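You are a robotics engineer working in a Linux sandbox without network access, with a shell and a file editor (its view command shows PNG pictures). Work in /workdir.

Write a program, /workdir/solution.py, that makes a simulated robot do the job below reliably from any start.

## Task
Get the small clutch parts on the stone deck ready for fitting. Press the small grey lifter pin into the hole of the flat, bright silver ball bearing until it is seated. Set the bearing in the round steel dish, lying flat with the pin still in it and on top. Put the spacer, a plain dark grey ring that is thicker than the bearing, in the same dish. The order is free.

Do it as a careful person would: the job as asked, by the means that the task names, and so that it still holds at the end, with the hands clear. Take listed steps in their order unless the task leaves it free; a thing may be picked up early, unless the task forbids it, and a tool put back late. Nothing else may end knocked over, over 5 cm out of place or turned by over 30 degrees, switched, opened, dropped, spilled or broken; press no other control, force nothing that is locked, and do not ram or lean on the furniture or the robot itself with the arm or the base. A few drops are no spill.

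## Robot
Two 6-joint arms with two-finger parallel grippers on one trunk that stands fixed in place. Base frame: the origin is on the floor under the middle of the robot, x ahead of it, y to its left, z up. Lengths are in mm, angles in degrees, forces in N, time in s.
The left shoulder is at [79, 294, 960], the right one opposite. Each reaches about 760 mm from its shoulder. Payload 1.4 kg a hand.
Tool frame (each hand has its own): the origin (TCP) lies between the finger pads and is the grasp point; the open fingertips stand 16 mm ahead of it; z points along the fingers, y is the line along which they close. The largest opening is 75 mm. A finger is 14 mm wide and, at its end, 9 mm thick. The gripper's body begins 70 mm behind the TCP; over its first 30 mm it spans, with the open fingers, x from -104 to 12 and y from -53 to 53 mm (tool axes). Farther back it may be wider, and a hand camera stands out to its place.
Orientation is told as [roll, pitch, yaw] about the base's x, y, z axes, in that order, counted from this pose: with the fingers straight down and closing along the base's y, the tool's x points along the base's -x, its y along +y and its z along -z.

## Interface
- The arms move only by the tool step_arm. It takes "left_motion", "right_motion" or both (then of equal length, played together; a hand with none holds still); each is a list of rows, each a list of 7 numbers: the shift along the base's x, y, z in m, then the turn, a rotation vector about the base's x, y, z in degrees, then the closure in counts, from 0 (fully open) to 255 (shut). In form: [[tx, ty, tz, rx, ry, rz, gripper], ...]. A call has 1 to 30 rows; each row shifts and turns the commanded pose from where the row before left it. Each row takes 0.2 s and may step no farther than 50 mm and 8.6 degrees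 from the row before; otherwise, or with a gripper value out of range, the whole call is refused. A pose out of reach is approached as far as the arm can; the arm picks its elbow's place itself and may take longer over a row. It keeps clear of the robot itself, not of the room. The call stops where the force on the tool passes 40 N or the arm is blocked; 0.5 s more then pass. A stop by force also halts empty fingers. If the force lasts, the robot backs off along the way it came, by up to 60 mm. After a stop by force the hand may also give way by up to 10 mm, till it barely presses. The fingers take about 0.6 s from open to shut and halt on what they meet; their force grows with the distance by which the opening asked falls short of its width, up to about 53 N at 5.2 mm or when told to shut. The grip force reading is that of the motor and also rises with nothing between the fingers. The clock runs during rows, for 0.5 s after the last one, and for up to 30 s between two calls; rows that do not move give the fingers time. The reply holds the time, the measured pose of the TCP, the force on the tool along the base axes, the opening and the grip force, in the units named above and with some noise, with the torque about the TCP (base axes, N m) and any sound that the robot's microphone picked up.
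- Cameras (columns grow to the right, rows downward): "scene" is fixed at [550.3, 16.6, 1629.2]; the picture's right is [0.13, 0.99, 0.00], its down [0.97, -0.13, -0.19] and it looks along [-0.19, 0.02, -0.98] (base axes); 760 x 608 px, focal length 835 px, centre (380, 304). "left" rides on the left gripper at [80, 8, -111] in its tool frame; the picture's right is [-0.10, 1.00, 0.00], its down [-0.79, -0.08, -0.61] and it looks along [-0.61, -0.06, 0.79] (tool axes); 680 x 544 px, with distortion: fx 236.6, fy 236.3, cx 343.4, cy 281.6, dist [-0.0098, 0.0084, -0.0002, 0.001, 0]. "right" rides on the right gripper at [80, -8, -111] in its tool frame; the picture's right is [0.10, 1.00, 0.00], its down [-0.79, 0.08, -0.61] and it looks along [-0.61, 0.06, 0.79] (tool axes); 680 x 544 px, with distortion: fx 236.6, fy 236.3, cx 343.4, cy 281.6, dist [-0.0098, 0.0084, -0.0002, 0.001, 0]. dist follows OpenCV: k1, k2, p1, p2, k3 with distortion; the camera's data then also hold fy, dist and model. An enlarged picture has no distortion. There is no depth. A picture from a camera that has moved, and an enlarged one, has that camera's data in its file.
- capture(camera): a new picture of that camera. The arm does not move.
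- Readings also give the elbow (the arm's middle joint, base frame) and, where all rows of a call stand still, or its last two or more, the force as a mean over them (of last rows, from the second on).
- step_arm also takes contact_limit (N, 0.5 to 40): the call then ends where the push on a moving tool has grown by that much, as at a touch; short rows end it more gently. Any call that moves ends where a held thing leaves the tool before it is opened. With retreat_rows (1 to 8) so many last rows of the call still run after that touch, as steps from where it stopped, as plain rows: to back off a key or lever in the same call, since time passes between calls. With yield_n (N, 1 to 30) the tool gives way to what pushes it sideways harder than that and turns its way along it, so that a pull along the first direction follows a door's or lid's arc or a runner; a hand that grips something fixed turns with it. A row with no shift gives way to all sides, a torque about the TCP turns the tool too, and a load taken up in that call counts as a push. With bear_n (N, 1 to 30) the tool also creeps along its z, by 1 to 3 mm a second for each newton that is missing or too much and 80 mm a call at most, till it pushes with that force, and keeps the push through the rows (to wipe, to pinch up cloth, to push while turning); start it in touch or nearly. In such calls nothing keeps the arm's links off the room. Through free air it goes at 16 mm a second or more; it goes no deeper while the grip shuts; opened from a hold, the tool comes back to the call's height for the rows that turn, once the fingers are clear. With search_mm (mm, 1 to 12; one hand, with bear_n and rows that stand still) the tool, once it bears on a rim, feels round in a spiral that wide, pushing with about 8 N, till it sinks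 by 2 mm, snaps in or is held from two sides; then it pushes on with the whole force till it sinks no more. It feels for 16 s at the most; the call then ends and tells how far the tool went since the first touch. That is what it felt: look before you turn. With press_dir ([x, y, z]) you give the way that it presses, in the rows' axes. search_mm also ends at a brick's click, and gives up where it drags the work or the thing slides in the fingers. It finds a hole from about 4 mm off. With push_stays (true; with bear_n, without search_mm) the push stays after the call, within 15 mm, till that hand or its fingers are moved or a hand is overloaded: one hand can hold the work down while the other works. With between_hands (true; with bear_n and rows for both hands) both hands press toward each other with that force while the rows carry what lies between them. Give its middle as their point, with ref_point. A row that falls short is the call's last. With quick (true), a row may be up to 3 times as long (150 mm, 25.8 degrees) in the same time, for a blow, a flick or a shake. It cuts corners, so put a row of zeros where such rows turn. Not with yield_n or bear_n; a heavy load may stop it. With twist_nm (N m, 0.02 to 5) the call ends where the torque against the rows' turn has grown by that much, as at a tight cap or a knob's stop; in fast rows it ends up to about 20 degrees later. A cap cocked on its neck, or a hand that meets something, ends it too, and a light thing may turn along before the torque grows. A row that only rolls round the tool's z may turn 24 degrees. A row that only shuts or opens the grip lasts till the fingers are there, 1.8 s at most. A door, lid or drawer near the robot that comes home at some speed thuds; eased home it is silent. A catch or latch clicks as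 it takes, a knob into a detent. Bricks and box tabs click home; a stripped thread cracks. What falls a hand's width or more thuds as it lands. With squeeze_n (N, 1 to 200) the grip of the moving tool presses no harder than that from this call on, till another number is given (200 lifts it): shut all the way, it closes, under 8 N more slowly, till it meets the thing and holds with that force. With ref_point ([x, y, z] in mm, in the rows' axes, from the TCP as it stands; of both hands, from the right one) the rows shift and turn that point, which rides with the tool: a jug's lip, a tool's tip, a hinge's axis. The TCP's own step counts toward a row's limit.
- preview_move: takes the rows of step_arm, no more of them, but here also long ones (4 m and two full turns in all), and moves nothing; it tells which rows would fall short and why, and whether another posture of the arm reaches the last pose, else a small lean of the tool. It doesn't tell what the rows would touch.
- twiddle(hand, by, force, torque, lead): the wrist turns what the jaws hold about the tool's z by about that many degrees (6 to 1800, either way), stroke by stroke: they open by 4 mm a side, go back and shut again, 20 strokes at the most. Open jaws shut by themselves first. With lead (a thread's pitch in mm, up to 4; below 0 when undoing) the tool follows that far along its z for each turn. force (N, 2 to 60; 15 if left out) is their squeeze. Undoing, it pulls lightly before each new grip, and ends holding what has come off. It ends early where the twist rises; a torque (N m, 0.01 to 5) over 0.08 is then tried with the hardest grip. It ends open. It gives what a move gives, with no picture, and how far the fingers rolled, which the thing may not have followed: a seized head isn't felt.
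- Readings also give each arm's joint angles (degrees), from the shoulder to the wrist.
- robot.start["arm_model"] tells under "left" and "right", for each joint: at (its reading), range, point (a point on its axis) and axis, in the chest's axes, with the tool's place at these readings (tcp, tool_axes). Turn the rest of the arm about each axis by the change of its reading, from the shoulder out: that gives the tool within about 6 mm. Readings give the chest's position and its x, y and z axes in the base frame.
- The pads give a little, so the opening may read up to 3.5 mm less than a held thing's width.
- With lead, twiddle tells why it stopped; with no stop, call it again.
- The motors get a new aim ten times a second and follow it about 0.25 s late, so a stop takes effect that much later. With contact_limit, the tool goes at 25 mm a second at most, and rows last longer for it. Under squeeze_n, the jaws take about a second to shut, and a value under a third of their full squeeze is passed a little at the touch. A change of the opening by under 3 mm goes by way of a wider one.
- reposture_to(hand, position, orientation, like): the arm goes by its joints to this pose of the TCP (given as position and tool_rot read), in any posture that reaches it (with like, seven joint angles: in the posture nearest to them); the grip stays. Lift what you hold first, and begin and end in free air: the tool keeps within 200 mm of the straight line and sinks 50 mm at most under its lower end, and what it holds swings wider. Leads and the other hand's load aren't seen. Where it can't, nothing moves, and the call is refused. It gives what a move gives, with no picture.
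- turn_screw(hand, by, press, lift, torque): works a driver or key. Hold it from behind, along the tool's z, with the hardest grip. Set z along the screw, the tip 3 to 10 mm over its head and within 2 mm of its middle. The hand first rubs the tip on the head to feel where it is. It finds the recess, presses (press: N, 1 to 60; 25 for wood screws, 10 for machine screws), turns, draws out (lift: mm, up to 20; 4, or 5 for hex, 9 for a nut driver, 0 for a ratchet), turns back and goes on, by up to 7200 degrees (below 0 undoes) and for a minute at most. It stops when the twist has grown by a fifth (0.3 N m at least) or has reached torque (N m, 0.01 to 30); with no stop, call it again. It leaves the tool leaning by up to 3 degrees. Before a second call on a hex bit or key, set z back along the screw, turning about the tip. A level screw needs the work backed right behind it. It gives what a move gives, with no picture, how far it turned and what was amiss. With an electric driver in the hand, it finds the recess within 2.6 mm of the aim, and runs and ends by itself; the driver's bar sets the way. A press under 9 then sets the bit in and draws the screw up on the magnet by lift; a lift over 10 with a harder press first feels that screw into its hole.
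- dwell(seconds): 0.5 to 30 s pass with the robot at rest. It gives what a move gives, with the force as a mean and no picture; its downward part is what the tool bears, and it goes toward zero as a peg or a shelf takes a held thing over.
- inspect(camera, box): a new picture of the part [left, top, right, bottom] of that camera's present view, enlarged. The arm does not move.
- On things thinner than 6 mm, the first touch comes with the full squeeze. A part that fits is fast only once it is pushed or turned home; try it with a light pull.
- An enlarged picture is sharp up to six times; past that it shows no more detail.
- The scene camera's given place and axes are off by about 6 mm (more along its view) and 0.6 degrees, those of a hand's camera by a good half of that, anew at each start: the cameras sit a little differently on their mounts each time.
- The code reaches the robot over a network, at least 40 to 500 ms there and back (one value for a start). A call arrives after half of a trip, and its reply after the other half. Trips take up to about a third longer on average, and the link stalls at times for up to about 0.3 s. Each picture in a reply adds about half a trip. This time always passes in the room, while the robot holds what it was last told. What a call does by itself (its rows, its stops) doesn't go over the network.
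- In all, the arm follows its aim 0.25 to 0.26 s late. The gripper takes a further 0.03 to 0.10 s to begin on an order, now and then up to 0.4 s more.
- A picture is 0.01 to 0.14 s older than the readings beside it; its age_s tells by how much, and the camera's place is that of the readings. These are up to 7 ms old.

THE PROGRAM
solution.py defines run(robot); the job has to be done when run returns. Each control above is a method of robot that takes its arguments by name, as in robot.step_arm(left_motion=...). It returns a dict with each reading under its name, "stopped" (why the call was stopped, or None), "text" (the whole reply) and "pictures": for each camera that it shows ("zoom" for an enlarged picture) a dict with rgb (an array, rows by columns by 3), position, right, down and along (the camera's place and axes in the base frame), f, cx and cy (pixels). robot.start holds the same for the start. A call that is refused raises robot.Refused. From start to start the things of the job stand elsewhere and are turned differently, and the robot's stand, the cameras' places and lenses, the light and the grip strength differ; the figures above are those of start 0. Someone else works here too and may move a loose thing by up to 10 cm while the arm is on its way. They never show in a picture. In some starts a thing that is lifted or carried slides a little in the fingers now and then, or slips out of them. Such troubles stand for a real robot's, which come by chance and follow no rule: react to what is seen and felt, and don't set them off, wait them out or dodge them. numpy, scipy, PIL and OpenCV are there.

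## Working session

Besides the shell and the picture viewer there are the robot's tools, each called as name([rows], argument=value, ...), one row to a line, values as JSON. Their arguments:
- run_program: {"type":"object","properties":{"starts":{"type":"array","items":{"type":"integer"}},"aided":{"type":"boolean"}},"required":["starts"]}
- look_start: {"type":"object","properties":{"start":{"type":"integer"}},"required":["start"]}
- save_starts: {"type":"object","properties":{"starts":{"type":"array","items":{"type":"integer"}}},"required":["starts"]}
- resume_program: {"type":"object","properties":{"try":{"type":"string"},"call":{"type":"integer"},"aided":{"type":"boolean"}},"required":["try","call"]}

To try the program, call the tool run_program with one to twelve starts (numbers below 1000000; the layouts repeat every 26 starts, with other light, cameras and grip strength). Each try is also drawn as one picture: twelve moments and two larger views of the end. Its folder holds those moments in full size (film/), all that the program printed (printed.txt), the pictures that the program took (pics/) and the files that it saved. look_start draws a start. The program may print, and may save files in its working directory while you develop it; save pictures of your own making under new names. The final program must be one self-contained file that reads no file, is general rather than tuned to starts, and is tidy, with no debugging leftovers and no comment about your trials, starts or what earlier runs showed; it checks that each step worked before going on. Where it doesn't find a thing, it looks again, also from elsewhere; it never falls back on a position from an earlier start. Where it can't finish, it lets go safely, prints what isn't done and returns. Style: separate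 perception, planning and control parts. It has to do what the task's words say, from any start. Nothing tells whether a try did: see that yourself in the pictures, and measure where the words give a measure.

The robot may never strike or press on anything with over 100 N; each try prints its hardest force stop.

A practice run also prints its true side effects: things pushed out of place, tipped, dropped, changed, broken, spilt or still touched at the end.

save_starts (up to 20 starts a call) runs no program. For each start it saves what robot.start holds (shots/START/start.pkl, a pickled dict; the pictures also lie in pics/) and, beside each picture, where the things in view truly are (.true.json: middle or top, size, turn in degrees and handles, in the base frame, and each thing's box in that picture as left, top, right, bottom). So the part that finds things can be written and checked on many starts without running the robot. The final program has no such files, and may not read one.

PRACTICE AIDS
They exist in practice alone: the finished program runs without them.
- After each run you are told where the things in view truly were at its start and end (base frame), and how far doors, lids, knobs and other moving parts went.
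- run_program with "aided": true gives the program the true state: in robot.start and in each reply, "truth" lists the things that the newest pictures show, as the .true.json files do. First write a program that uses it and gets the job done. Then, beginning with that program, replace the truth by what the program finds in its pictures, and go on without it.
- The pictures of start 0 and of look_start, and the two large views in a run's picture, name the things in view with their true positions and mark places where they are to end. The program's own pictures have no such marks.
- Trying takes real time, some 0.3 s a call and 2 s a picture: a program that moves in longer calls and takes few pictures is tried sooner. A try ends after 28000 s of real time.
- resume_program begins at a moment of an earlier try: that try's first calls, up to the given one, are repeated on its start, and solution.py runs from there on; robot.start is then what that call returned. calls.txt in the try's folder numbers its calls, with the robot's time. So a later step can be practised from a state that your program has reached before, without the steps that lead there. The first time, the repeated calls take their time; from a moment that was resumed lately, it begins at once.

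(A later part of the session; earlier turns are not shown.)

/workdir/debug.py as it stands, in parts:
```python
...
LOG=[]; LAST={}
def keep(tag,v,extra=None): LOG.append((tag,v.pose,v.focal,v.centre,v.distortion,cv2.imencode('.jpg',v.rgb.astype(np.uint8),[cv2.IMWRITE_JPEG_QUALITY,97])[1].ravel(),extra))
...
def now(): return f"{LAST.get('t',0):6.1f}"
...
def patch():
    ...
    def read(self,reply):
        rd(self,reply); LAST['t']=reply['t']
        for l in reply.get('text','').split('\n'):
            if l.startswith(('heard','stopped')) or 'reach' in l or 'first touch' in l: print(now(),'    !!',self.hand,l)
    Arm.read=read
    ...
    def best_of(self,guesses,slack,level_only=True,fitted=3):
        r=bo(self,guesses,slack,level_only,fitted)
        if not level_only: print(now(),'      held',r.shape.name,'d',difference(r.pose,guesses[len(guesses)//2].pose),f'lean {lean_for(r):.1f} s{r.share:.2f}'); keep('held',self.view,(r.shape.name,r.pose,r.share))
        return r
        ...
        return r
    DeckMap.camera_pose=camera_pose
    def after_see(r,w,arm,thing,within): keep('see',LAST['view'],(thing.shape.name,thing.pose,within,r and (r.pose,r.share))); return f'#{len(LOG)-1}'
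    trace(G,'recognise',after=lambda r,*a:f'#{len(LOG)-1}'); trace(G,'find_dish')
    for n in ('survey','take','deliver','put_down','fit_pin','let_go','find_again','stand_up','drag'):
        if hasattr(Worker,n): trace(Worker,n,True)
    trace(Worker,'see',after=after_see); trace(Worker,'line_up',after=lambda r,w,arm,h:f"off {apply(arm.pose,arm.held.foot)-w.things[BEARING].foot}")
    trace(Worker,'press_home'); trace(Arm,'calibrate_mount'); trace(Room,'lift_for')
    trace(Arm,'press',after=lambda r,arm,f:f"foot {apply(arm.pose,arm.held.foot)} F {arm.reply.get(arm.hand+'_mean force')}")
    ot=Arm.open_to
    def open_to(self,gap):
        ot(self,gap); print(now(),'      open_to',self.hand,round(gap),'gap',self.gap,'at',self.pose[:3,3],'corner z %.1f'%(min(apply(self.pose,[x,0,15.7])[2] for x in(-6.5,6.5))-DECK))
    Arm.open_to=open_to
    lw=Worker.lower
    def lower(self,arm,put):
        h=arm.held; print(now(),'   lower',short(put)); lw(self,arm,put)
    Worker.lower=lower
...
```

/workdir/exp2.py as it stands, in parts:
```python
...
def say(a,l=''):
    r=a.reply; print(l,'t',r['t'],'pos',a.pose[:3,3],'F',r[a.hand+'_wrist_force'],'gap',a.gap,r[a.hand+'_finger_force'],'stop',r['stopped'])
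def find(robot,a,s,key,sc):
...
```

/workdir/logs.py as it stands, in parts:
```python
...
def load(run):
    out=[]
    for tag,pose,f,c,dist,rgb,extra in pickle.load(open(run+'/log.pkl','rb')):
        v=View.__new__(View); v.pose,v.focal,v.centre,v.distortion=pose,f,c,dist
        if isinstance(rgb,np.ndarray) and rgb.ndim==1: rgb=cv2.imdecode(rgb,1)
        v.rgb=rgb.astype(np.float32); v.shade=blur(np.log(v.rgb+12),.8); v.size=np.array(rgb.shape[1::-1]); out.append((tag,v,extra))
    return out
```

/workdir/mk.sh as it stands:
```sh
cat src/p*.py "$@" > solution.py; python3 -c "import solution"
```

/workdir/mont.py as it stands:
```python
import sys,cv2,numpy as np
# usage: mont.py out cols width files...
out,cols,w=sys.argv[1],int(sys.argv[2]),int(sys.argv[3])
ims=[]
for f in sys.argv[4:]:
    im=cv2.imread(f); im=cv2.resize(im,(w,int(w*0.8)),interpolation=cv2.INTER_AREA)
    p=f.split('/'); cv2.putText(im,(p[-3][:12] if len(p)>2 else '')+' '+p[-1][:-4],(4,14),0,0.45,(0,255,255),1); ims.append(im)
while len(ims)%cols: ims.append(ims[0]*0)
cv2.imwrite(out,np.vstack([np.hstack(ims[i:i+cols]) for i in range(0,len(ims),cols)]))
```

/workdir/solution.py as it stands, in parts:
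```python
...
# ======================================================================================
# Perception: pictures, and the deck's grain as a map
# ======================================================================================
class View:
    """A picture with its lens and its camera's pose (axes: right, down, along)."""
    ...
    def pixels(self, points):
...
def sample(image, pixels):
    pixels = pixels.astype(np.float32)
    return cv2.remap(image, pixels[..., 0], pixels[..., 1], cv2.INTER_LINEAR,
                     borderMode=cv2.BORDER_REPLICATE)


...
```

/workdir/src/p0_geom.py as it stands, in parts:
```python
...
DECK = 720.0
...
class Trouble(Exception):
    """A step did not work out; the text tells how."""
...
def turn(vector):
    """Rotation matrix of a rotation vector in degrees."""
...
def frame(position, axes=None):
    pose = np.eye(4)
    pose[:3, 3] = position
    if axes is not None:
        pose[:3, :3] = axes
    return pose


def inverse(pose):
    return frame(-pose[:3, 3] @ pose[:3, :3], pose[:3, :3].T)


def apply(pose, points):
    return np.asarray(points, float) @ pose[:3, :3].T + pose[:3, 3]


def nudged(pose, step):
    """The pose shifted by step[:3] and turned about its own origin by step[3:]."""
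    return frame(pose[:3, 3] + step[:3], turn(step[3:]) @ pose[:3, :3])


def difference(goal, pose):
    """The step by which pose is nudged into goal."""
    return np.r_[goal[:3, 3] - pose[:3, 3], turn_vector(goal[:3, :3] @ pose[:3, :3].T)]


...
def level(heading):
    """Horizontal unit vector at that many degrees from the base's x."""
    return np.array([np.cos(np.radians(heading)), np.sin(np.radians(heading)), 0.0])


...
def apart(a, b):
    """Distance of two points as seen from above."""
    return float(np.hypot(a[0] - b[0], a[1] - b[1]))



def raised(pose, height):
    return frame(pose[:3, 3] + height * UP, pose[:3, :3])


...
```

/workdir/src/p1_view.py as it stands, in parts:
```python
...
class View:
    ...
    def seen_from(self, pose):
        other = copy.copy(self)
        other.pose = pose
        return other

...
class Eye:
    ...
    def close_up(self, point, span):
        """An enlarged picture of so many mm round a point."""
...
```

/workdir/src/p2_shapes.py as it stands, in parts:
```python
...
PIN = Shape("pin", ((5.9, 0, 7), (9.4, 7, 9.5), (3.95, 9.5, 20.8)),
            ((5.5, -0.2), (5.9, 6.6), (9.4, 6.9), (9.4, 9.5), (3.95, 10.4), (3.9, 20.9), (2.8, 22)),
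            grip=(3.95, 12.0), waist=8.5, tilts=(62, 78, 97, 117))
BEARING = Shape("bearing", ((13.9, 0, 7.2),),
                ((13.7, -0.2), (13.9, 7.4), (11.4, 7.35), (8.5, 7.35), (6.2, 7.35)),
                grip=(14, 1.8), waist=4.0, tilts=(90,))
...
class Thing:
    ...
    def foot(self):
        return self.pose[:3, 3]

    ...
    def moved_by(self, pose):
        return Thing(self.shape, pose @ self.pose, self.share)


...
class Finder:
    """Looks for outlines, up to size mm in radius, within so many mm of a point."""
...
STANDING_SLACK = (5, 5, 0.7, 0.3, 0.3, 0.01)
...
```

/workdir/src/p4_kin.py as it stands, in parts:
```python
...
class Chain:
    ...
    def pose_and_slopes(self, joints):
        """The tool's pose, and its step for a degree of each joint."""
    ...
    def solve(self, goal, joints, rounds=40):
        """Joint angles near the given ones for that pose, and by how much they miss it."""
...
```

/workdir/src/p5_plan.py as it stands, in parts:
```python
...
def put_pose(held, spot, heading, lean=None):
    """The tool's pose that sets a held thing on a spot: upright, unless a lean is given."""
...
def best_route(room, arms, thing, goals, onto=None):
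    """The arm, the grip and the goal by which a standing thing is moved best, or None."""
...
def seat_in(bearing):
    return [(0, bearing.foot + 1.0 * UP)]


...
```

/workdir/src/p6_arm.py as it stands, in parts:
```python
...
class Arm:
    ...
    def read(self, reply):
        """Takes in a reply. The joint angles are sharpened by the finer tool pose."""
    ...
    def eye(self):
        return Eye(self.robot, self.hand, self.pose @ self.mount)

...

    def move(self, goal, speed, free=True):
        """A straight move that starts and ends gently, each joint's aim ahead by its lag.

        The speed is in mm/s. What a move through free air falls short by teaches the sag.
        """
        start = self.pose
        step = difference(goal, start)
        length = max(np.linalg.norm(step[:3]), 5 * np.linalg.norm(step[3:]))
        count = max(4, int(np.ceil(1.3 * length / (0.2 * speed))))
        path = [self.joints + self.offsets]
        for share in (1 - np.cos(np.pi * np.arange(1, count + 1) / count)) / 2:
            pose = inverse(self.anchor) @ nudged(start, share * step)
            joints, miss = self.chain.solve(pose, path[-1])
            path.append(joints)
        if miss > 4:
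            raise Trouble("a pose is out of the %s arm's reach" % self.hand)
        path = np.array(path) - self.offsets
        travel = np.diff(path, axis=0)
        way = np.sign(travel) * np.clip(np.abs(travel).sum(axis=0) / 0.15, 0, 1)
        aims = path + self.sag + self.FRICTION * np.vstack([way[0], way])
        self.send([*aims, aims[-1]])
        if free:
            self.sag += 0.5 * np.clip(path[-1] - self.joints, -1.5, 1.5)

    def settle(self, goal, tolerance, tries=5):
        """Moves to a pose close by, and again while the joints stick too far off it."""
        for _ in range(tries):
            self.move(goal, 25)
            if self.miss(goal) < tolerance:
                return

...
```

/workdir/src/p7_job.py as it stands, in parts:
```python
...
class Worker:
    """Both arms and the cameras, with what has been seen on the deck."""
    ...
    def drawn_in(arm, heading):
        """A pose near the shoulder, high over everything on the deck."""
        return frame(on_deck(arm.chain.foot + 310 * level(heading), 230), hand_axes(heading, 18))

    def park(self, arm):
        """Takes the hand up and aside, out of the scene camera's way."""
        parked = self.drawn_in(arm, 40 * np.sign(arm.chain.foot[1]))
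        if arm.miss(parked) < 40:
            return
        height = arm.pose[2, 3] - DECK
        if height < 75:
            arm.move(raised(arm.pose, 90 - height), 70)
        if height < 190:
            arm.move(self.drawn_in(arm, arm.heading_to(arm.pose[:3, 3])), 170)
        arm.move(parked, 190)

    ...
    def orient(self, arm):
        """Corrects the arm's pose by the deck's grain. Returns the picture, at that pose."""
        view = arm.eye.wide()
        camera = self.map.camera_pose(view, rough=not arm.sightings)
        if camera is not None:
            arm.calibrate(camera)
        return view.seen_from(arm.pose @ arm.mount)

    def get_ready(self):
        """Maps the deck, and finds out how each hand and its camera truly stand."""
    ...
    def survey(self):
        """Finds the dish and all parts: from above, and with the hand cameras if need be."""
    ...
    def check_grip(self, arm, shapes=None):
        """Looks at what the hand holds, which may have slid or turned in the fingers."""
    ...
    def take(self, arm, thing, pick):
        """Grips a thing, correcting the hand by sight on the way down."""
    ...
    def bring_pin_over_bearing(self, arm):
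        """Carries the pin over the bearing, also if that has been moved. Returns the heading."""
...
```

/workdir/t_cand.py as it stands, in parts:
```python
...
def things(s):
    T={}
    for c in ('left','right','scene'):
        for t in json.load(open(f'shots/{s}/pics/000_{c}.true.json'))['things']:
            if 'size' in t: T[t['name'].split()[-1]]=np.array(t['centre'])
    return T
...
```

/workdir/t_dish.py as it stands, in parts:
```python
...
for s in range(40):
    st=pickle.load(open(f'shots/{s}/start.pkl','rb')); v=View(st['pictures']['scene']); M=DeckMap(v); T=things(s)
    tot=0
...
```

View /workdir/runs/016_start0/film.png

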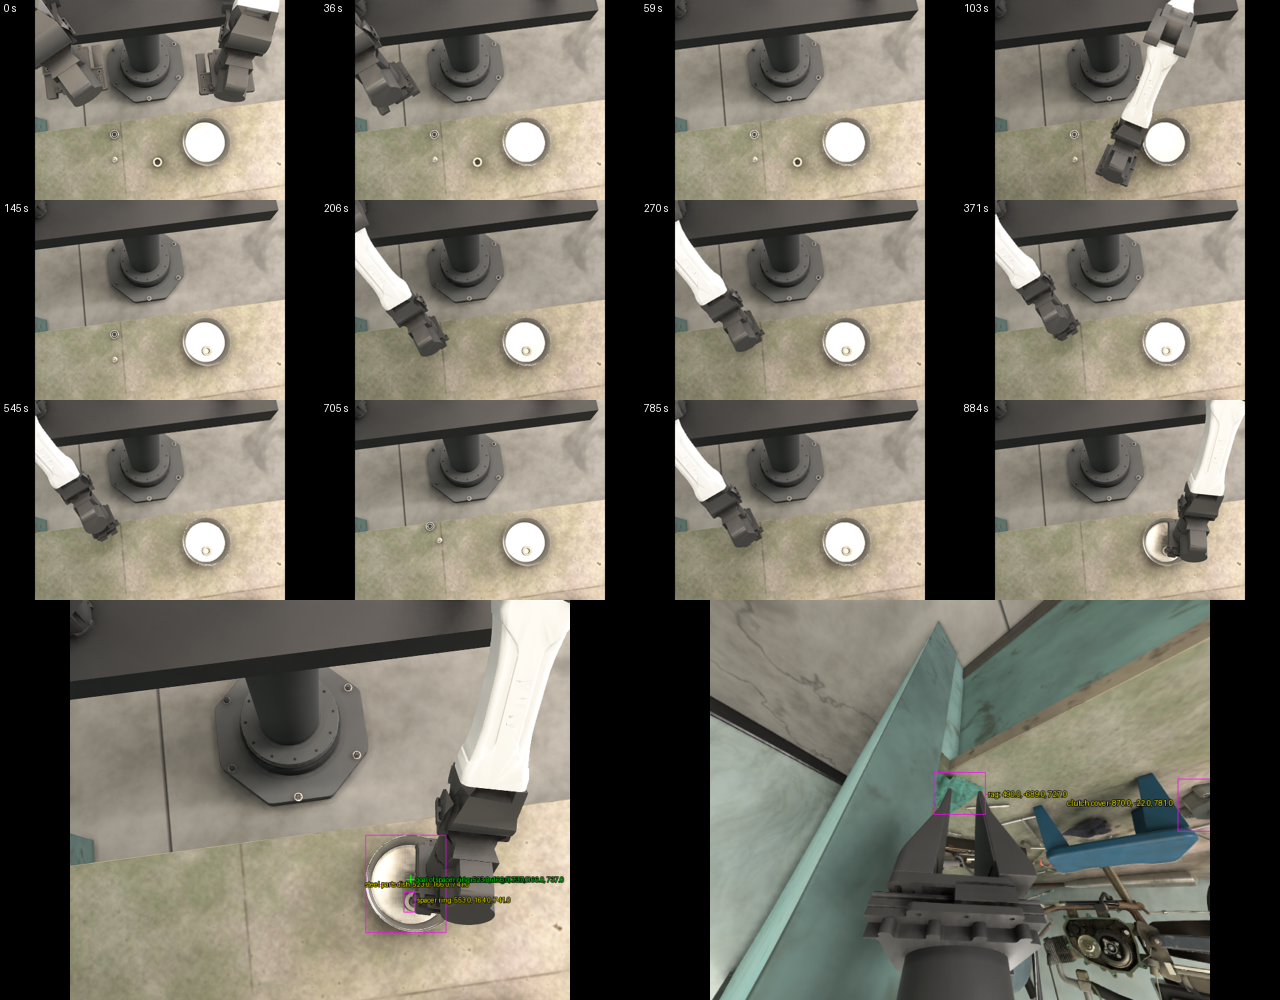

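```bash
cd /workdir && sed -n '/^ 560/,$p' runs/016_start3/printed.txt | head -5; grep -n "" runs/016_start3/printed.txt | sed -n 20,175p | grep -v "recognise\|find_dish" | cut -c1-170
```

```text
20: 111.8    see left <spacer [545.2 -10.8 721.1] t0 s0.95> 5 -> <spacer [544.7 -11.6 721.3] t0 s0.96> #7
21: 114.5    see left <spacer [544.7 -11.6 721.3] t0 s0.96> 5 -> <spacer [544.5 -11.7 721.2] t0 s0.96> #8
22: 117.0       open_to left 0 gap 24.6 at [543.6 -10.5 742.8] corner z 5.8
23: 118.7       open_to left 0 gap 24.6 at [543.5 -10.6 742.8] corner z 5.9
24: 118.7    see left <spacer [544.5 -11.7 721.2] t0 s0.96> 5 -> <spacer [545.9 -12.1 720.8] t0 s0.76> #9
25: 118.7 deliver left
26: 118.7    lift_for [543.5 -10.6 752. ] [606.1 221.3 752. ] <spacer [ 5.7  0.1 21.5] t158 s0.76> -> 46 
27: 127.2       fix [-0.3 -0.5  0.6 -0.5 -0.1 -0.1] z 149 front 480
29: 127.2    lower [c0 [609. 221. 730.] h-8 lNone]
30: 127.2       held spacer d [ 1.1  0.1 -1.3  0.   1.  -0. ] lean 23.4 s0.79
31: 143.5       open_to left 41 gap 40.6 at [610.8 219.7 753.8] corner z 16.8
32: 146.6 survey 
42: 197.5       open_to right 75 gap 75.3 at [ 297.9 -500.3  946.6] corner z 209.7
43: 206.8       fix [0.6 1.5 1.  0.4 0.  0.2] z 221 front 480
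50: 240.2       open_to left 75 gap 75.1 at [295.5 497.7 948.2] corner z 211.3
51: 256.1       fix [-0.6 -0.1  0.5  0.2 -0.   0.2] z 220 front 480
54: 256.1 fit_pin R(c0 right [c0 [ 597.6 -139.3  720. ] h17 l22] [c0 [575.5 -74.4 721. ] h24 lNone])
55: 256.1 take right <pin [ 597.6 -139.3  720. ] t0 s0.57> [c0 [ 597.6 -139.3  720. ] h17 l22]
56: 269.6       open_to right 25 gap 25.2 at [ 297.6 -498.5  948.5] corner z 211.6
57: 285.9       fix [ 0.4  0.9 -1.  -0.1 -0.   0.1] z 155 front 480
58: 285.9    see right <pin [ 597.6 -139.3  720. ] t0 s0.57> 10 -> <pin [ 598.1 -138.8  720.2] t0 s0.72> #27
59: 291.7       fix [ 0.  -0.3 -0.4  0.   0.  -0. ] z 116 front 480
60: 291.7    see right <pin [ 598.1 -138.8  720.2] t0 s0.72> 5 -> <pin [ 598.  -139.   720.3] t0 s0.79> #28
61: 296.1    see right <pin [ 598.  -139.   720.3] t0 s0.79> 5 -> <pin [ 596.8 -139.   720.9] t0 s0.80> #29
62: 298.6       open_to right 0 gap 6.1 at [ 596.6 -139.7  750.3] corner z 13.3
63: 300.2       open_to right 0 gap 6.1 at [ 596.6 -139.7  750.3] corner z 13.3
64: 300.2    see right <pin [ 596.8 -139.   720.9] t0 s0.80> 5 -> <pin [ 596.9 -139.7  721.1] t0 s0.71> #30
65: 300.2    lift_for [ 596.6 -139.7  750.3] [575.3 -74.5 750.3] <pin [10.8  0.  27.2] t158 s0.71> -> 22 
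66: 305.4       fix [ 0.4 -2.1 -0.6 -0.1  0.  -0.3] z 123 front 480
67: 305.4    see right <bearing [575.5 -74.4 720. ] t0 s0.83> 8 -> <bearing [574.8 -75.1 720.9] t0 s0.96> #31
68: 305.4       held pin d [-0.1 -0.   0.1  0.1  0.  -0.1] lean 22.3 s0.76
69: 318.5    see right <bearing [574.8 -75.1 720.9] t0 s0.96> 5 -> <bearing [575.2 -75.5 721.6] t0 s0.81> #33
70: 318.5    line_up right 23.7 -> True off [0.2 0.1 9.6]
71: 338.6     !! right the right tool went since the first touch: [0.0, 0.2, -0.4]
72: 338.6    press right 20 -> False foot [583.4 -70.5 725.7] F [-1.07, -0.73, 9.57]
73: 355.7     !! right the right tool went since the first touch: [-0.2, 0.2, -0.1]
74: 355.7    press right 30 -> False foot [583.5 -69.7 725.4] F [-1.1, -0.94, 11.03]
75: 358.1       held bearing with the pin d [ 5.9 -0.1  4.9 -0.5 -0.1  0.2] lean 22.2 s0.46
76: 358.1       held pin d [-0.1 -0.1 -0.1  0.1 -0.  -0.1] lean 22.2 s0.80
77: 358.1    press_home right -> False 
78: 358.1    lift_for [570.4 -74.7 751.8] [574.8 -75.8 751.8] <pin [10.7 -0.1 27.3] t158 s0.80> -> 22 
79: 363.0     !! right heard: snap
80: 363.0       fix [-0.3  1.8  0.6 -0.1 -0.3  0.2] z 108 front 480
81: 363.0    see right <bearing [575.2 -75.5 721.6] t0 s0.81> 8 -> None #36
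82: 363.0 find_again right bearing
87:Trouble: the pin cannot be brought over the bearing in this grip.
88: 363.0 let_go 
89: 363.0 put_down right [c0 [ 520. -110.  720.] h22 lNone]
90: 363.0    lift_for [552.9 -82.1 749.3] [ 519.6 -110.2  749.3] <pin [10.7 -0.1 27.3] t158 s0.80> -> 42 
91: 388.8       fix [-1.1 -0.8 -0.9  0.1  0.2  0.1] z 128 front 480
92: 388.8    lower [c0 [ 520. -110.  720.] h22 lNone]
93: 388.8       held pin d [ 0.2  0.  -0.3 -0.   0.3  0. ] lean 22.5 s0.81
94: 411.7       open_to right 22 gap 22.5 at [ 522.6 -109.2  749.9] corner z 12.9
95: 414.7 survey 
103:Trouble: the spacer is out of reach.
104: 421.9 let_go 
105: 421.9 survey 
115: 490.5       open_to right 75 gap 74.7 at [ 273.  -537.2  938.2] corner z 201.3
116: 500.7       fix [ 0.5  0.6  2.2  0.1  0.  -0. ] z 225 front 480
124: 537.1       open_to left 75 gap 75.1 at [297.3 498.9 948.1] corner z 211.2
125: 553.0       fix [ 0.3  0.4  0.1  0.   0.  -0.1] z 222 front 480
129: 553.0 take left <bearing with t [ 524.  -108.6  720. ] t0 s0.58> [c0 [ 524.  -108.6  720. ] h-41 l30]
130: 572.6       open_to left 25 gap 25.3 at [557.5 161.6 885.8] corner z 149.0
131: 593.0       fix [ 1.4 -0.2 -3.4  0.6 -0.  -0. ] z 135 front 480
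132: 593.0    see left <bearing with t [ 524.  -108.6  720. ] t0 s0.58> 10 -> <bearing with t [ 523.5 -108.3  720.5] t0 s0.87> #66
133: 606.5       fix [-0.3 -0.2 -0.5  0.1  0.1 -0.1] z 98 front 480
134: 606.5    see left <bearing with t [ 523.5 -108.3  720.5] t0 s0.87> 5 -> <bearing with t [ 523.3 -108.   720.8] t0 s0.90> #67
135: 619.0    see left <bearing with t [ 523.3 -108.   720.8] t0 s0.90> 5 -> <bearing with t [ 523.2 -108.2  720.6] t0 s0.73> #68
136: 621.4       open_to left 0 gap 6.6 at [ 520.3 -105.2  750. ] corner z 13.2
137: 623.1       open_to left 0 gap 6.6 at [ 520.4 -105.2  750. ] corner z 13.2
138: 623.1    see left <bearing with t [ 523.2 -108.2  720.6] t0 s0.73> 5 -> <bearing with t [ 523.4 -107.6  720.3] t0 s0.81> #69
139: 643.7     !! left the left tool went since the first touch: [1.2, -1.3, -0.1]
140: 643.7     !! left stopped in row 5 (left hand): the arm was blocked; the commanded pose is now the measured one
141: 643.7    press left 20 -> False foot [ 537.  -121.4  721.9] F [-0.41, 0.03, 9.05]
142: 649.0     !! left the left tool went since the first touch: [6.8, -5.9, -1.2]
143: 649.0    press left 30 -> False foot [ 551.5 -133.7  719.3] F [-3.79, 3.05, 7.06]
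144: 651.4       held bearing with the pin d [-1.6  0.4 -1.3 -0.2  2.6  0.1] lean 32.6 s0.41
145: 651.4       held pin d [-0.1 -0.2 -0.8  0.1 -0.6 -0.1] lean 29.5 s0.45
146: 651.4    press_home left -> False 
147:Trouble: the pin was loose in the bearing.
148: 651.4 let_go 
149: 651.4 put_down left [c0 [ 510. -100.  720.] h-42 lNone]
150: 651.4    lift_for [ 530.3 -114.5  748.1] [507.5 -97.8 748.1] <pin [11.   0.1 26. ] t151 s0.45> -> 22 
151: 656.9       fix [ 2.   2.   0.9 -0.2 -0.1  0.3] z 92 front 480
152: 656.9    lower [c0 [ 510. -100.  720.] h-42 lNone]
153: 656.9       held pin d [ 0.1  2.6  0.5 -0.2 -0.7  0.1] lean 28.8 s0.40
154: 656.9       held pin d [11.6  2.7 -9.4  0.  39.2 -0. ] lean 68.6 s0.50
155: 686.0       open_to left 23 gap 22.4 at [502.8 -96.4 748.5] corner z 16.7
156: 689.1 survey 
157: 698.9     !! right stopped in row 3 (right hand): the arm was blocked (forearm on something outside); the commanded pose is now the measured one
158:Trouble: the right arm was stopped: stopped in row 3 (right hand): the arm was blocked (forearm on something outside); the commanded pose is now the measured one.
159: 698.9 let_go 
160: 698.9 survey 
170: 741.5       open_to right 75 gap 74.7 at [ 326.9 -514.   992.3] corner z 255.4
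171: 751.3       fix [-0.1  0.6  0.6  0.1  0.1  0.1] z 233 front 480
```

```bash
cd /workdir && python3 mont.py pics/a.png 3 560 shots/0/pics/000_right.png shots/1/pics/000_right.png shots/3/pics/000_right.png shots/0/pics/000_left.png shots/1/pics/000_left.png shots/3/pics/000_left.png; cat shots/0/pics/000_right.json; ls runs/016_start3/pics | grep right
```

```text
{"position": [222.8, -145.2, 1123.6], "right": [-0.0973, 0.9952, 0.0102], "down": [0.7861, 0.0706, 0.6141], "along": [0.6103, 0.0678, -0.7892], "f": 236.6, "cx": 343.4, "cy": 281.6, "fy": 236.3, "dist": [-0.0098, 0.0084, -0.0002, 0.001, 0], "model": "radial", "age_s": 0.043}000_right.json
000_right.png
023_right.json
023_right.png
101_right.json
101_right.png
129_right.json
129_right.png
132_right.json
132_right.png
142_right.json
142_right.png
159_right.json
159_right.png
169_right.json
169_right.png
207_right.json
207_right.png
293_right.json
293_right.png
```

View /workdir/pics/a.png

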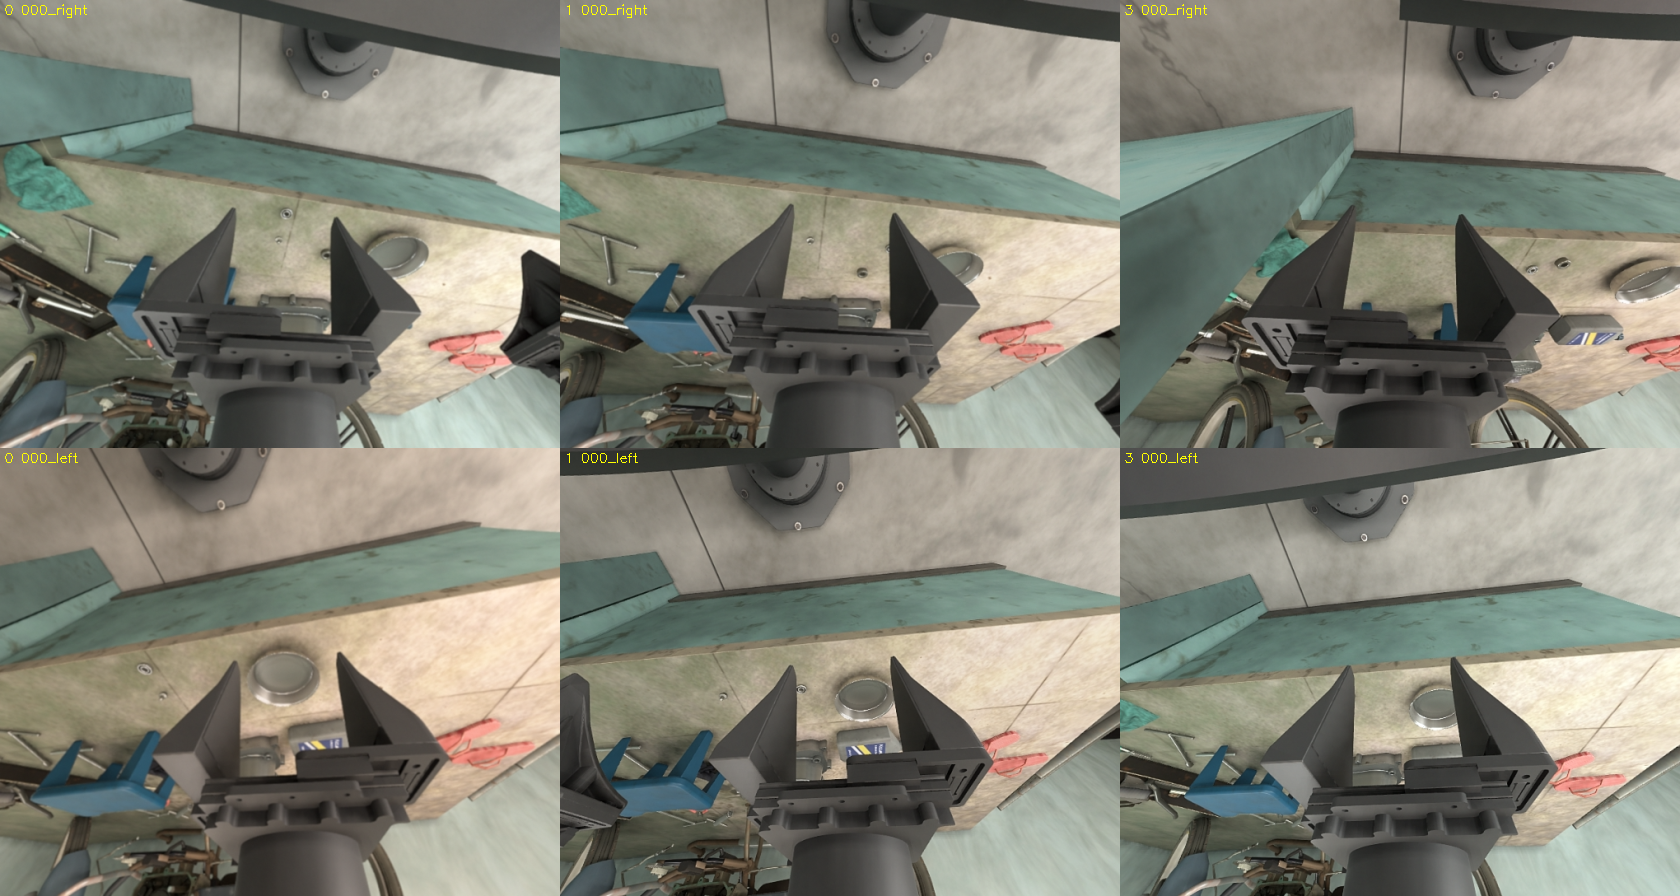

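```bash
cd /workdir && cat > t_post.py <<'E'
from solution import *
import pickle
np.set_printoptions(precision=0,suppress=True)
ims=[]
for s in (0,1,2,3,4,5,6,7):
    st=pickle.load(open(f'shots/{s}/start.pkl','rb'))
    v=View(st['pictures']['right'])
    # floor view, 2mm per px
    X,Y=np.meshgrid(np.arange(0,700,2.),np.arange(-1000,-100,2.),indexing='ij')
    P=np.dstack([X,Y,0*X]); u=v.pixels(P); im=sample(v.rgb,u).astype(np.uint8).copy()
    for x in range(0,700,100): cv2.line(im,(0,x//2),(450,x//2),(255,255,0),1); cv2.putText(im,str(x),(2,x//2+12),0,.4,(255,0,0))
    for y in range(-1000,-100,100): cv2.line(im,((y+1000)//2,0),((y+1000)//2,350),(255,255,0),1); cv2.putText(im,str(y),((y+1000)//2+2,345),0,.4,(255,0,0))
    cv2.putText(im,f'{s} eye {v.eye}',(100,12),0,.45,(255,0,0))
    ims.append(im)
cv2.imwrite('pics/a.png',np.vstack([np.hstack(ims[:4]),np.hstack(ims[4:])])[...,::-1])
E
python3 t_post.py
```

```text
(no output)
```

View /workdir/pics/a.png

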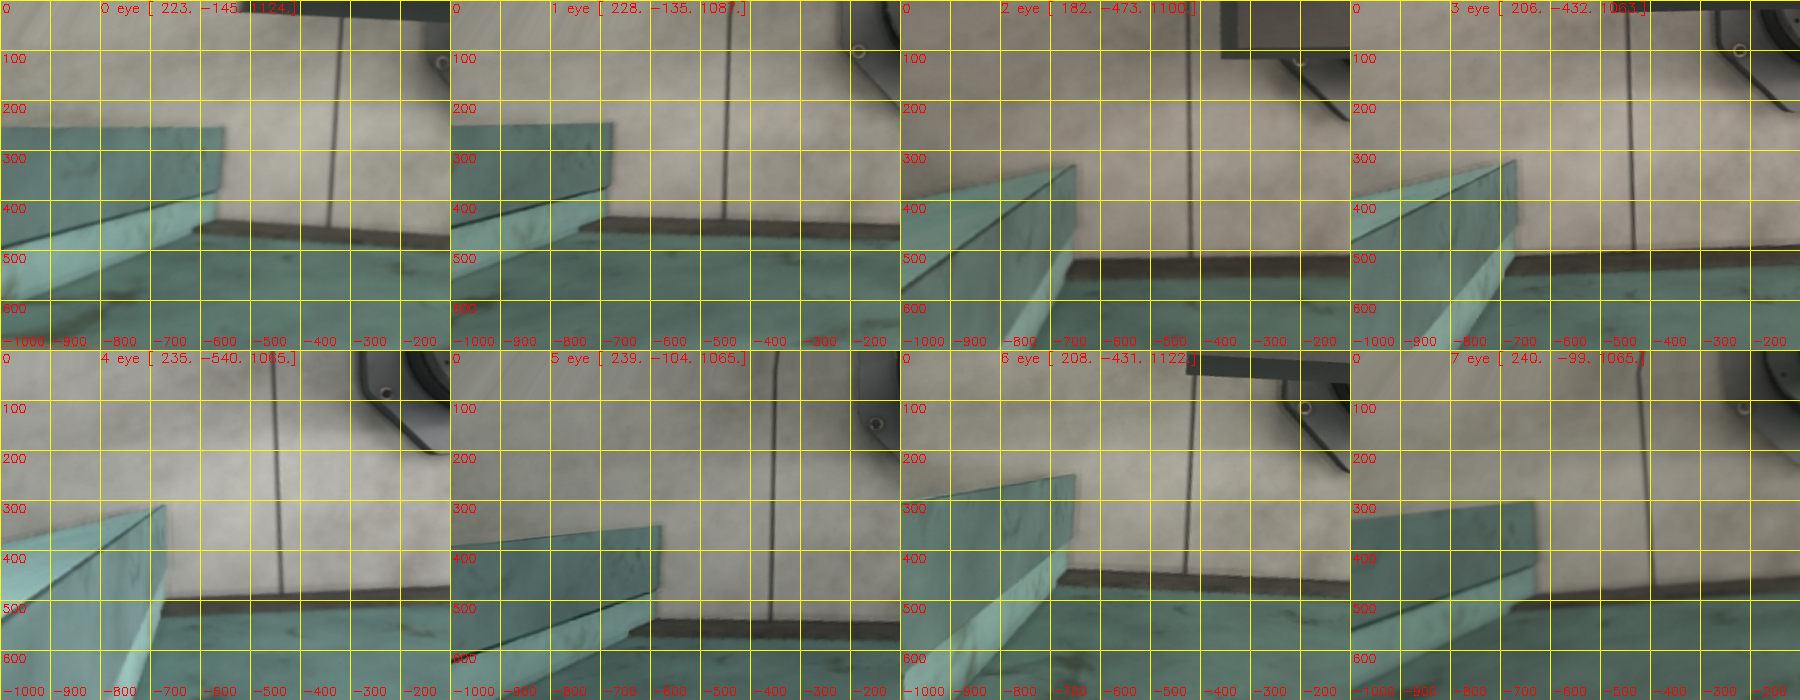

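```bash
cd /workdir && python3 - <<'E'
import re
p='src/p7_job.py'; s=open(p).read()
s=s.replace("arm.chain.foot + 310 * level(heading), 230)","arm.chain.foot + 280 * level(heading), 230)").replace("self.drawn_in(arm, 40 * np.sign(arm.chain.foot[1]))","self.drawn_in(arm, 10 * np.sign(arm.chain.foot[1]))")
open(p,'w').write(s)
p='src/p6_arm.py'; s=open(p).read()
old=s[s.index("    def move(self, goal, speed, free=True):"):s.index("        path = np.array(path) - self.offsets")]
new='''    def move(self, goal, speed, free=True, via=()):
        """Straight legs that start and end gently, each joint's aim ahead by its lag.

        The speed is in mm/s. What a move through free air falls short by teaches the sag.
        """
        poses, path = [self.pose, *via, goal], [self.joints + self.offsets]
        for start, end in zip(poses, poses[1:]):
            step = difference(end, start)
            length = max(np.linalg.norm(step[:3]), 5 * np.linalg.norm(step[3:]))
            count = max(4, int(np.ceil(1.3 * length / (0.2 * speed))))
            for share in (1 - np.cos(np.pi * np.arange(1, count + 1) / count)) / 2:
                pose = inverse(self.anchor) @ nudged(start, share * step)
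                joints, miss = self.chain.solve(pose, path[-1])
                path.append(joints)
            if miss > 4:
                raise Trouble("a pose is out of the %s arm's reach" % self.hand)
'''
s=s.replace(old,new)
open(p,'w').write(s)
E
cat > exp3.py <<'E'


def _run(robot):
    w=Worker(robot); w.get_ready(); w.survey()
    pin,b=w.things[PIN],w.things[BEARING]
    route=best_route(w.room,w.arms,pin,seat_in(b),onto=BEARING)
    arm=route.arm; w.take(arm,pin,route.pick)
    h=w.bring_pin_over_bearing(arm); w.check_grip(arm)
    D=[]
    def truth():
        t={x['name']:np.array(x['centre']) for x in robot.capture(camera=arm.hand).get('truth',[])} if False else {}
        return t
    def look(tag):
        view=arm.eye.close_up(w.things[BEARING].middle,60)
        b=Finder(view,w.things[BEARING].middle,8).best_of([w.things[BEARING]],STANDING_SLACK)
        p=Finder(view.seen_from(arm.mount),arm.held.middle,4)
        if b.share>0.4: w.things[BEARING]=b
        f=apply(arm.pose,arm.held.foot); o=(f-b.foot)@turn([0,0,h])
        keep('exp',view,(tag,b.pose,arm.pose@arm.held.pose))
        print(now(),'EXP',tag,'off',o,'bearing',b.foot,f's{b.share:.2f}','tilt %.1f'%arm.held.moved_by(arm.pose).tilt,'F',arm.reply.get(arm.hand+'_wrist_force'),'#',len(LOG)-1,flush=True)
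        return o
    def at(dx,dy,z,tilt=0,ref=0):
        b=w.things[BEARING]; spot=b.foot*[1,1,0]+[0,0,DECK]+turn([0,0,h])@[dx,dy,8+z]
        g=put_pose(arm.held,spot,h)
        piv=spot+ref*level(h)
        return frame(piv,turn(tilt*level(h+90)))@frame(-piv)@g
    # stiffness on the deck beside the bearing
    g=at(0,40,-8); arm.move(raised(g,14),30); arm.settle(raised(g,2),1.0)
    for d in (0,3,6,9,12,15):
        arm.move(raised(g,-d),12,free=False); r=robot.dwell(seconds=0.5); arm.read(r)
        F=np.array(r.get(arm.hand+'_mean force',r[arm.hand+'_wrist_force']))
        D.append((d,arm.aim.copy(),arm.joints.copy(),F,r[arm.hand+'_torque'],arm.chain.pose_and_slopes(arm.joints)[1]))
        o=difference(arm.pose,g); print(now(),'STIFF',d,'pos',o[:3]@turn([0,0,h]),'aim-q',np.round(arm.aim-arm.joints,2).tolist(),'F',F@turn([0,0,h]),flush=True)
    pickle.dump(D,open('stiff.pkl','wb'))
    arm.move(raised(g,25),20); arm.move(at(0,0,15),30); w.orient(arm); w.check_grip(arm); look('start')
    rng=np.random.default_rng(int(abs(pin.foot[0])*10))
    for k in range(14):
        tilt=(10,15)[k%2]; e=rng.uniform(-2,2,2).round(1)
        arm.settle(at(-4+e[0],e[1],3,tilt,5.9),1.2,2); look(f'hover t{tilt} e{e}')
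        arm.move(at(3+e[0],e[1],-3.5,tilt,5.9),10,free=False,via=[at(-4+e[0],e[1],-2.5,tilt,5.9)])
        end=at(3+e[0],e[1],-4.5,0,5.9)
        look('dragged')
        arm.move(end,25,free=False); look('upright')
        arm.move(raised(arm.pose,12),15); look('lifted')
        if apart(w.things[BEARING].foot,apply(arm.pose,arm.held.foot))<3 and LAST.get('snap'): break
        if k%3==2: w.orient(arm); w.check_grip(arm)
E
sed -i "s/            if l.startswith(('heard','stopped'))/            if 'snap' in l and l.startswith('heard'): LAST['snap']=1\n            if l.startswith(('heard','stopped'))/" debug.py && sh mk.sh debug.py exp3.py
```

```text
(no output)
```

run_program(starts=[0,1,2], aided=true)

```text
start 0: the program crashed; ended at 403 s after 193 calls; force stops 0; side effects: lifter pin is still touched; picture: runs/017_start0/film.png
truly, at the start (base frame, mm): clutch release bearing middle [460.0, -123.0, 724.0], turned -48.0 degrees; steel parts dish middle [523.0, 166.0, 741.0], turned -120.0 degrees; spacer ring middle [566.0, 5.0, 727.0], turned -31.0 degrees; clutch lifter pin middle [540.0, -130.0, 731.0], turned -90.0 degrees
truly, at the end (base frame, mm): clutch release bearing middle [522.0, -75.0, 729.0], turned -67.0 degrees; steel parts dish middle [523.0, 166.0, 741.0], turned -120.0 degrees; spacer ring middle [566.0, 5.0, 727.0], turned -31.0 degrees; clutch lifter pin middle [525.0, -74.0, 742.0], turned -92.0 degrees; clutch cover middle [870.0, -22.0, 781.0], turned -82.0 degrees; oil dipstick middle [868.0, -101.0, 827.0], turned -82.0 degrees; low stool middle [764.0, -375.0, 800.0], turned -90.0 degrees; oil bottle middle [782.0, 248.0, 748.0], turned 2.0 degrees
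.5 719.9] s0.46 tilt 0.6 F [4.8, 2.0, 0.2] # 53
 333.8 EXP lifted off [14.1  0.9 18.7] bearing [529.7 -81.3 720.2] s0.96 tilt 0.4 F [4.4, 1.4, -3.5] # 54
 340.7 EXP hover t10 e[-0.1  1.9] off [-2.8  2.4 14.8] bearing [529.1 -83.1 719.6] s0.77 tilt 10.3 F [-6.9, -2.5, 0.6] # 55
 344.9 EXP dragged off [-3.2  1.4  8.3] bearing [532.6 -80.6 719.2] s0.69 tilt 10.4 F [-7.7, -2.2, 2.4] # 56
 349.6 EXP upright off [-2.3  1.1  8.2] bearing [532.7 -78.6 719.4] s0.74 tilt 0.3 F [3.8, 1.8, 0.8] # 57
 352.7 EXP lifted off [-5.3  0.9 14.7] bearing [533.  -78.4 719.9] s0.78 tilt 0.7 F [0.9, 0.6, -2.1] # 58
 360.6 EXP hover t15 e[ 1.  -0.5] off [-4.6  1.  10.9] bearing [534.4 -79.  720.3] s0.65 tilt 15.1 F [8.2, 4.1, -1.5] # 59
 364.2 EXP dragged off [ 3.6  0.8 11.3] bearing [536.5 -79.  719.7] s0.75 tilt 14.7 F [-9.9, -3.6, 0.9] # 60
 370.1 EXP upright off [8.5 0.7 9.8] bearing [531.7 -79.  719.5] s0.89 tilt 0.7 F [3.8, 1.0, -0.2] # 61
 373.2 EXP lifted off [ 4.6  0.6 18.7] bearing [532.1 -79.  720.1] s0.92 tilt 0.5 F [-0.1, -0.8, -2.2] # 62
 373.2       fix [-0.2  0.3  0.1 -0.   0.  -0. ] z 117 front 432
 373.2       held pin d [ 0.3  0.1  1.5 -0.1 -0.6  0. ] lean 21.3 s0.73
 382.3 EXP hover t10 e[-0.6 -0.1] off [-4.1  0.8 13.9] bearing [530.8 -79.3 719.7] s0.69 tilt 10.2 F [-5.6, -3.1, 1.0] # 64
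 386.2 EXP dragged off [-0.1 -0.1  9.9] bearing [532.5 -78.6 719.4] s0.72 tilt 10.2 F [-8.0, -4.1, 1.7] # 65
 390.9 EXP upright off [-0.9 -0.1  9.1] bearing [533.9 -76.6 719.6] s0.73 tilt 0.2 F [4.9, 2.2, 0.3] # 66
 394.0 EXP lifted off [-7.8 -0.7 15.8] bearing [537.7 -74.  719.7] s0.43 tilt 0.5 F [0.0, 0.0, -3.3] # 67
 402.2 EXP hover t15 e[0.7 1.1] off [-3.1 -0.7 14.7] bearing [540.9 -69.7 720.1] s0.53 tilt 14.3 F [2.5, 1.6, 0.8] # 68
pictures 83 real 607
Traceback (most recent call last):
  File "solution.py", line 1560, in run
    try: _run(robot)
         ~~~~^^^^^^^
  File "solution.py", line 1602, in _run
    arm.move(at(3+e[0],e[1],-3.5,tilt,5.9),10,free=False,via=[at(-4+e[0],e[1],-2.5,tilt,5.9)])
    ~~~~~~~~^^^^^^^^^^^^^^^^^^^^^^^^^^^^^^^^^^^^^^^^^^^^^^^^^^^^^^^^^^^^^^^^^^^^^^^^^^^^^^^^^^
  File "solution.py", line 1075, in move
    raise Trouble("a pose is out of the %s arm's reach" % self.hand)
<run_path>.Trouble: a pose is out of the right arm's reach

start 1: the program crashed; ended at 143 s after 67 calls; force stops 0; side effects: lifter pin is still touched; picture: runs/017_start1/film.png
truly, at the start (base frame, mm): clutch release bearing middle [543.0, 22.0, 724.0], turned 73.0 degrees; steel parts dish middle [574.0, 180.0, 741.0], turned 59.0 degrees; spacer ring middle [641.0, -33.0, 727.0], turned 41.0 degrees; clutch lifter pin middle [540.0, -180.0, 731.0], turned -90.0 degrees
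truly, at the end (base frame, mm): clutch release bearing middle [543.0, 22.0, 724.0], turned 73.0 degrees; steel parts dish middle [574.0, 180.0, 741.0], turned 59.0 degrees; spacer ring middle [641.0, -33.0, 727.0], turned 41.0 degrees; clutch lifter pin middle [539.0, 24.0, 750.0], turned -70.0 degrees; oil bottle middle [782.0, 198.0, 748.0], turned 2.0 degrees; clutch cover middle [870.0, -72.0, 781.0], turned -82.0 degrees; oil dipstick middle [868.0, -151.0, 827.0], turned -82.0 degrees; bottle cap middle [806.0, 310.0, 748.0], turned 2.0 degrees
3.8       fix [ 0.1 -0.1  0.1 -0.  -0.  -0. ] z 112 front 416
  73.8    see right <pin [ 535.3 -184.9  720. ] t0 s0.71> 5 -> <pin [ 534.8 -185.   720.1] t0 s0.81> #5
  80.7    see right <pin [ 534.8 -185.   720.1] t0 s0.81> 5 -> <pin [ 534.5 -185.   720. ] t0 s0.82> #6
  83.4       open_to right 0 gap 6.5 at [ 532.5 -186.   748.2] corner z 11.3
  85.2       open_to right 0 gap 6.5 at [ 532.6 -186.   748.2] corner z 11.3
  85.2    see right <pin [ 534.5 -185.   720. ] t0 s0.82> 5 -> <pin [ 535.2 -185.4  719.9] t0 s0.68> #7
  85.2    lift_for [ 532.6 -186.   749.3] [536.2  15.  749.3] <pin [10.   0.  26.6] t154 s0.68> -> 22 
  92.5       fix [ 0.7 -3.3 -1.9 -0.4  0.  -0.3] z 118 front 416
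  92.5    see right <bearing [538.4  16.4 720. ] t0 s0.71> 8 -> <bearing [538.2  16.1 719.6] t0 s0.94> #8
  92.5       held pin d [-0.4 -0.1  0.3  0.3 -1.1 -0.1] lean 24.8 s0.73
 113.7 STIFF 0 pos [-1.1 -0.5 -0. ] aim-q [0.05, 1.42, -1.38, 0.62, -0.17, 0.01] F [-3.6 -0.6  1.7]
 117.4 STIFF 3 pos [ 1.4  0.6 -0. ] aim-q [0.03, 1.18, -0.71, 0.07, -0.11, 0.11] F [-8.  -1.   1.5]
 121.0 STIFF 6 pos [ 2.   0.6 -0.2] aim-q [-0.06, 1.32, 0.09, -0.35, -0.14, 0.08] F [ 1.1 -0.3  2.8]
 124.9 STIFF 9 pos [ 1.4 -0.7 -0.5] aim-q [0.07, 1.58, 0.23, -0.95, -0.14, 0.06] F [1.6 0.2 3.9]
 129.1 STIFF 12 pos [ 2.   1.  -0.1] aim-q [0.03, 1.97, 0.19, -1.08, -0.14, 0.08] F [-0.3 -0.4  4.6]
 133.7 STIFF 15 pos [ 2.8  0.4 -0.8] aim-q [-0.07, 2.32, -0.05, -0.94, -0.11, 0.09] F [5.  0.2 5.8]
 140.1       fix [-1.9  2.1 -0.8 -0.1  0.   0.3] z 116 front 416
 140.1       held pin d [-0.2 -0.   0.1  0.1 -0.4 -0. ] lean 24.4 s0.76
 140.1 EXP start off [-2.4  3.7 19.1] bearing [538.   16.3 719.3] s0.88 tilt 0.3 F [0.5, 0.7, -2.6] # 11
pictures 22 real 184
Traceback (most recent call last):
  File "solution.py", line 1560, in run
    try: _run(robot)
         ~~~~^^^^^^^
  File "solution.py", line 1601, in _run
    arm.settle(at(-4+e[0],e[1],3,tilt,5.9),1.2,2); look(f'hover t{tilt} e{e}')
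    ~~~~~~~~~~^^^^^^^^^^^^^^^^^^^^^^^^^^^^^^^^^^^
  File "solution.py", line 1087, in settle
    self.move(goal, 25)
    ~~~~~~~~~^^^^^^^^^^
  File "solution.py", line 1075, in move
    raise Trouble("a pose is out of the %s arm's reach" % self.hand)
<run_path>.Trouble: a pose is out of the right arm's reach

start 2: the program crashed; ended at 156 s after 94 calls; force stops 0; side effects: lifter pin is still touched; picture: runs/017_start2/film.png
truly, at the start (base frame, mm): clutch release bearing middle [555.0, -182.0, 724.0], turned -68.0 degrees; steel parts dish middle [576.0, 130.0, 741.0], turned -91.0 degrees; spacer ring middle [658.0, -107.0, 727.0], turned -56.0 degrees; rag middle [540.0, -689.0, 727.0]
truly, at the end (base frame, mm): clutch release bearing middle [564.0, -182.0, 732.0], turned -69.0 degrees; steel parts dish middle [576.0, 130.0, 741.0], turned -91.0 degrees; spacer ring middle [658.0, -107.0, 727.0], turned -56.0 degrees; clutch lifter pin middle [565.0, -182.0, 745.0], turned -95.0 degrees; low stool middle [814.0, -375.0, 800.0], turned -90.0 degrees; oil dipstick middle [918.0, -101.0, 827.0], turned -82.0 degrees; clutch cover middle [920.0, -22.0, 781.0], turned -82.0 degrees; rag middle [956.0, -375.0, 730.0]
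0.1] z 126 front 480
 105.8       held pin d [-0.1 -0.   0.  -0.  -0.1  0. ] lean 20.8 s0.77
 105.8 EXP start off [ 0.1 -0.1 21.7] bearing [ 561.4 -191.5  720.8] s0.96 tilt 0.1 F [5.3, 1.2, -1.4] # 10
 112.9 EXP hover t10 e[ 0.9 -1.6] off [-2.1 -1.  12.3] bearing [ 560.5 -191.5  720.3] s0.74 tilt 10.0 F [-7.9, -1.1, 1.1] # 11
 116.1 EXP dragged off [ 0.1 -0.1  7.3] bearing [ 562.  -192.1  720.2] s0.74 tilt 10.4 F [-7.6, -1.0, 0.8] # 12
 120.1 EXP upright off [-0.  -0.1  6.1] bearing [ 563.7 -191.3  720.4] s0.72 tilt 0.5 F [5.5, 2.5, -0.4] # 13
 122.5 EXP lifted off [-5.8 -0.5 12. ] bearing [ 566.1 -189.6  720.6] s0.50 tilt 1.3 F [0.8, -0.4, -2.4] # 14
 129.0 EXP hover t15 e[ 1.1 -1.6] off [-1.6 -0.3  8.7] bearing [ 564.2 -190.9  720.8] s0.41 tilt 15.4 F [7.7, 1.1, -1.4] # 15
 132.0 EXP dragged off [-3.2 -0.3 10.3] bearing [ 572.7 -189.9  720.7] s0.41 tilt 14.4 F [-12.5, -2.6, 1.3] # 16
 137.1 EXP upright off [ 0.  -0.1  6.9] bearing [ 569.2 -190.1  720.7] s0.73 tilt 0.1 F [6.4, 1.3, 0.5] # 17
 139.5 EXP lifted off [-10.5  -1.2  17.5] bearing [ 577.6 -186.1  720.8] s0.33 tilt 0.1 F [-1.9, -0.7, -3.2] # 18
 145.1 EXP hover t10 e[1.2 0. ] off [-5.3 -0.4 14. ] bearing [ 572.2 -188.4  720.9] s0.39 tilt 9.8 F [-8.2, -1.9, 1.0] # 19
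 148.4 EXP dragged off [ 0.2 -0.1  8.3] bearing [ 572.8 -189.7  720.1] s0.76 tilt 10.2 F [-11.7, -2.9, 1.1] # 20
 152.4 EXP upright off [-0.1 -0.1  6.4] bearing [ 572.6 -189.1  720.6] s0.75 tilt 0.3 F [4.5, 1.1, 0.7] # 21
 154.8 EXP lifted off [-8.  -0.7 14.8] bearing [ 578.2 -187.9  720.7] s0.41 tilt 0.9 F [0.1, -0.3, -2.9] # 22
 154.8       fix [ 0.3 -1.2 -0.2  0.   0.  -0.1] z 121 front 480
 154.8       held pin d [-0.1 -0.  -0.1  0.  -0.6 -0. ] lean 20.2 s0.74
pictures 35 real 240
Traceback (most recent call last):
  File "solution.py", line 1560, in run
    try: _run(robot)
         ~~~~^^^^^^^
  File "solution.py", line 1601, in _run
    arm.settle(at(-4+e[0],e[1],3,tilt,5.9),1.2,2); look(f'hover t{tilt} e{e}')
    ~~~~~~~~~~^^^^^^^^^^^^^^^^^^^^^^^^^^^^^^^^^^^
  File "solution.py", line 1087, in settle
    self.move(goal, 25)
    ~~~~~~~~~^^^^^^^^^^
  File "solution.py", line 1075, in move
    raise Trouble("a pose is out of the %s arm's reach" % self.hand)
<run_path>.Trouble: a pose is out of the right arm's reach
```

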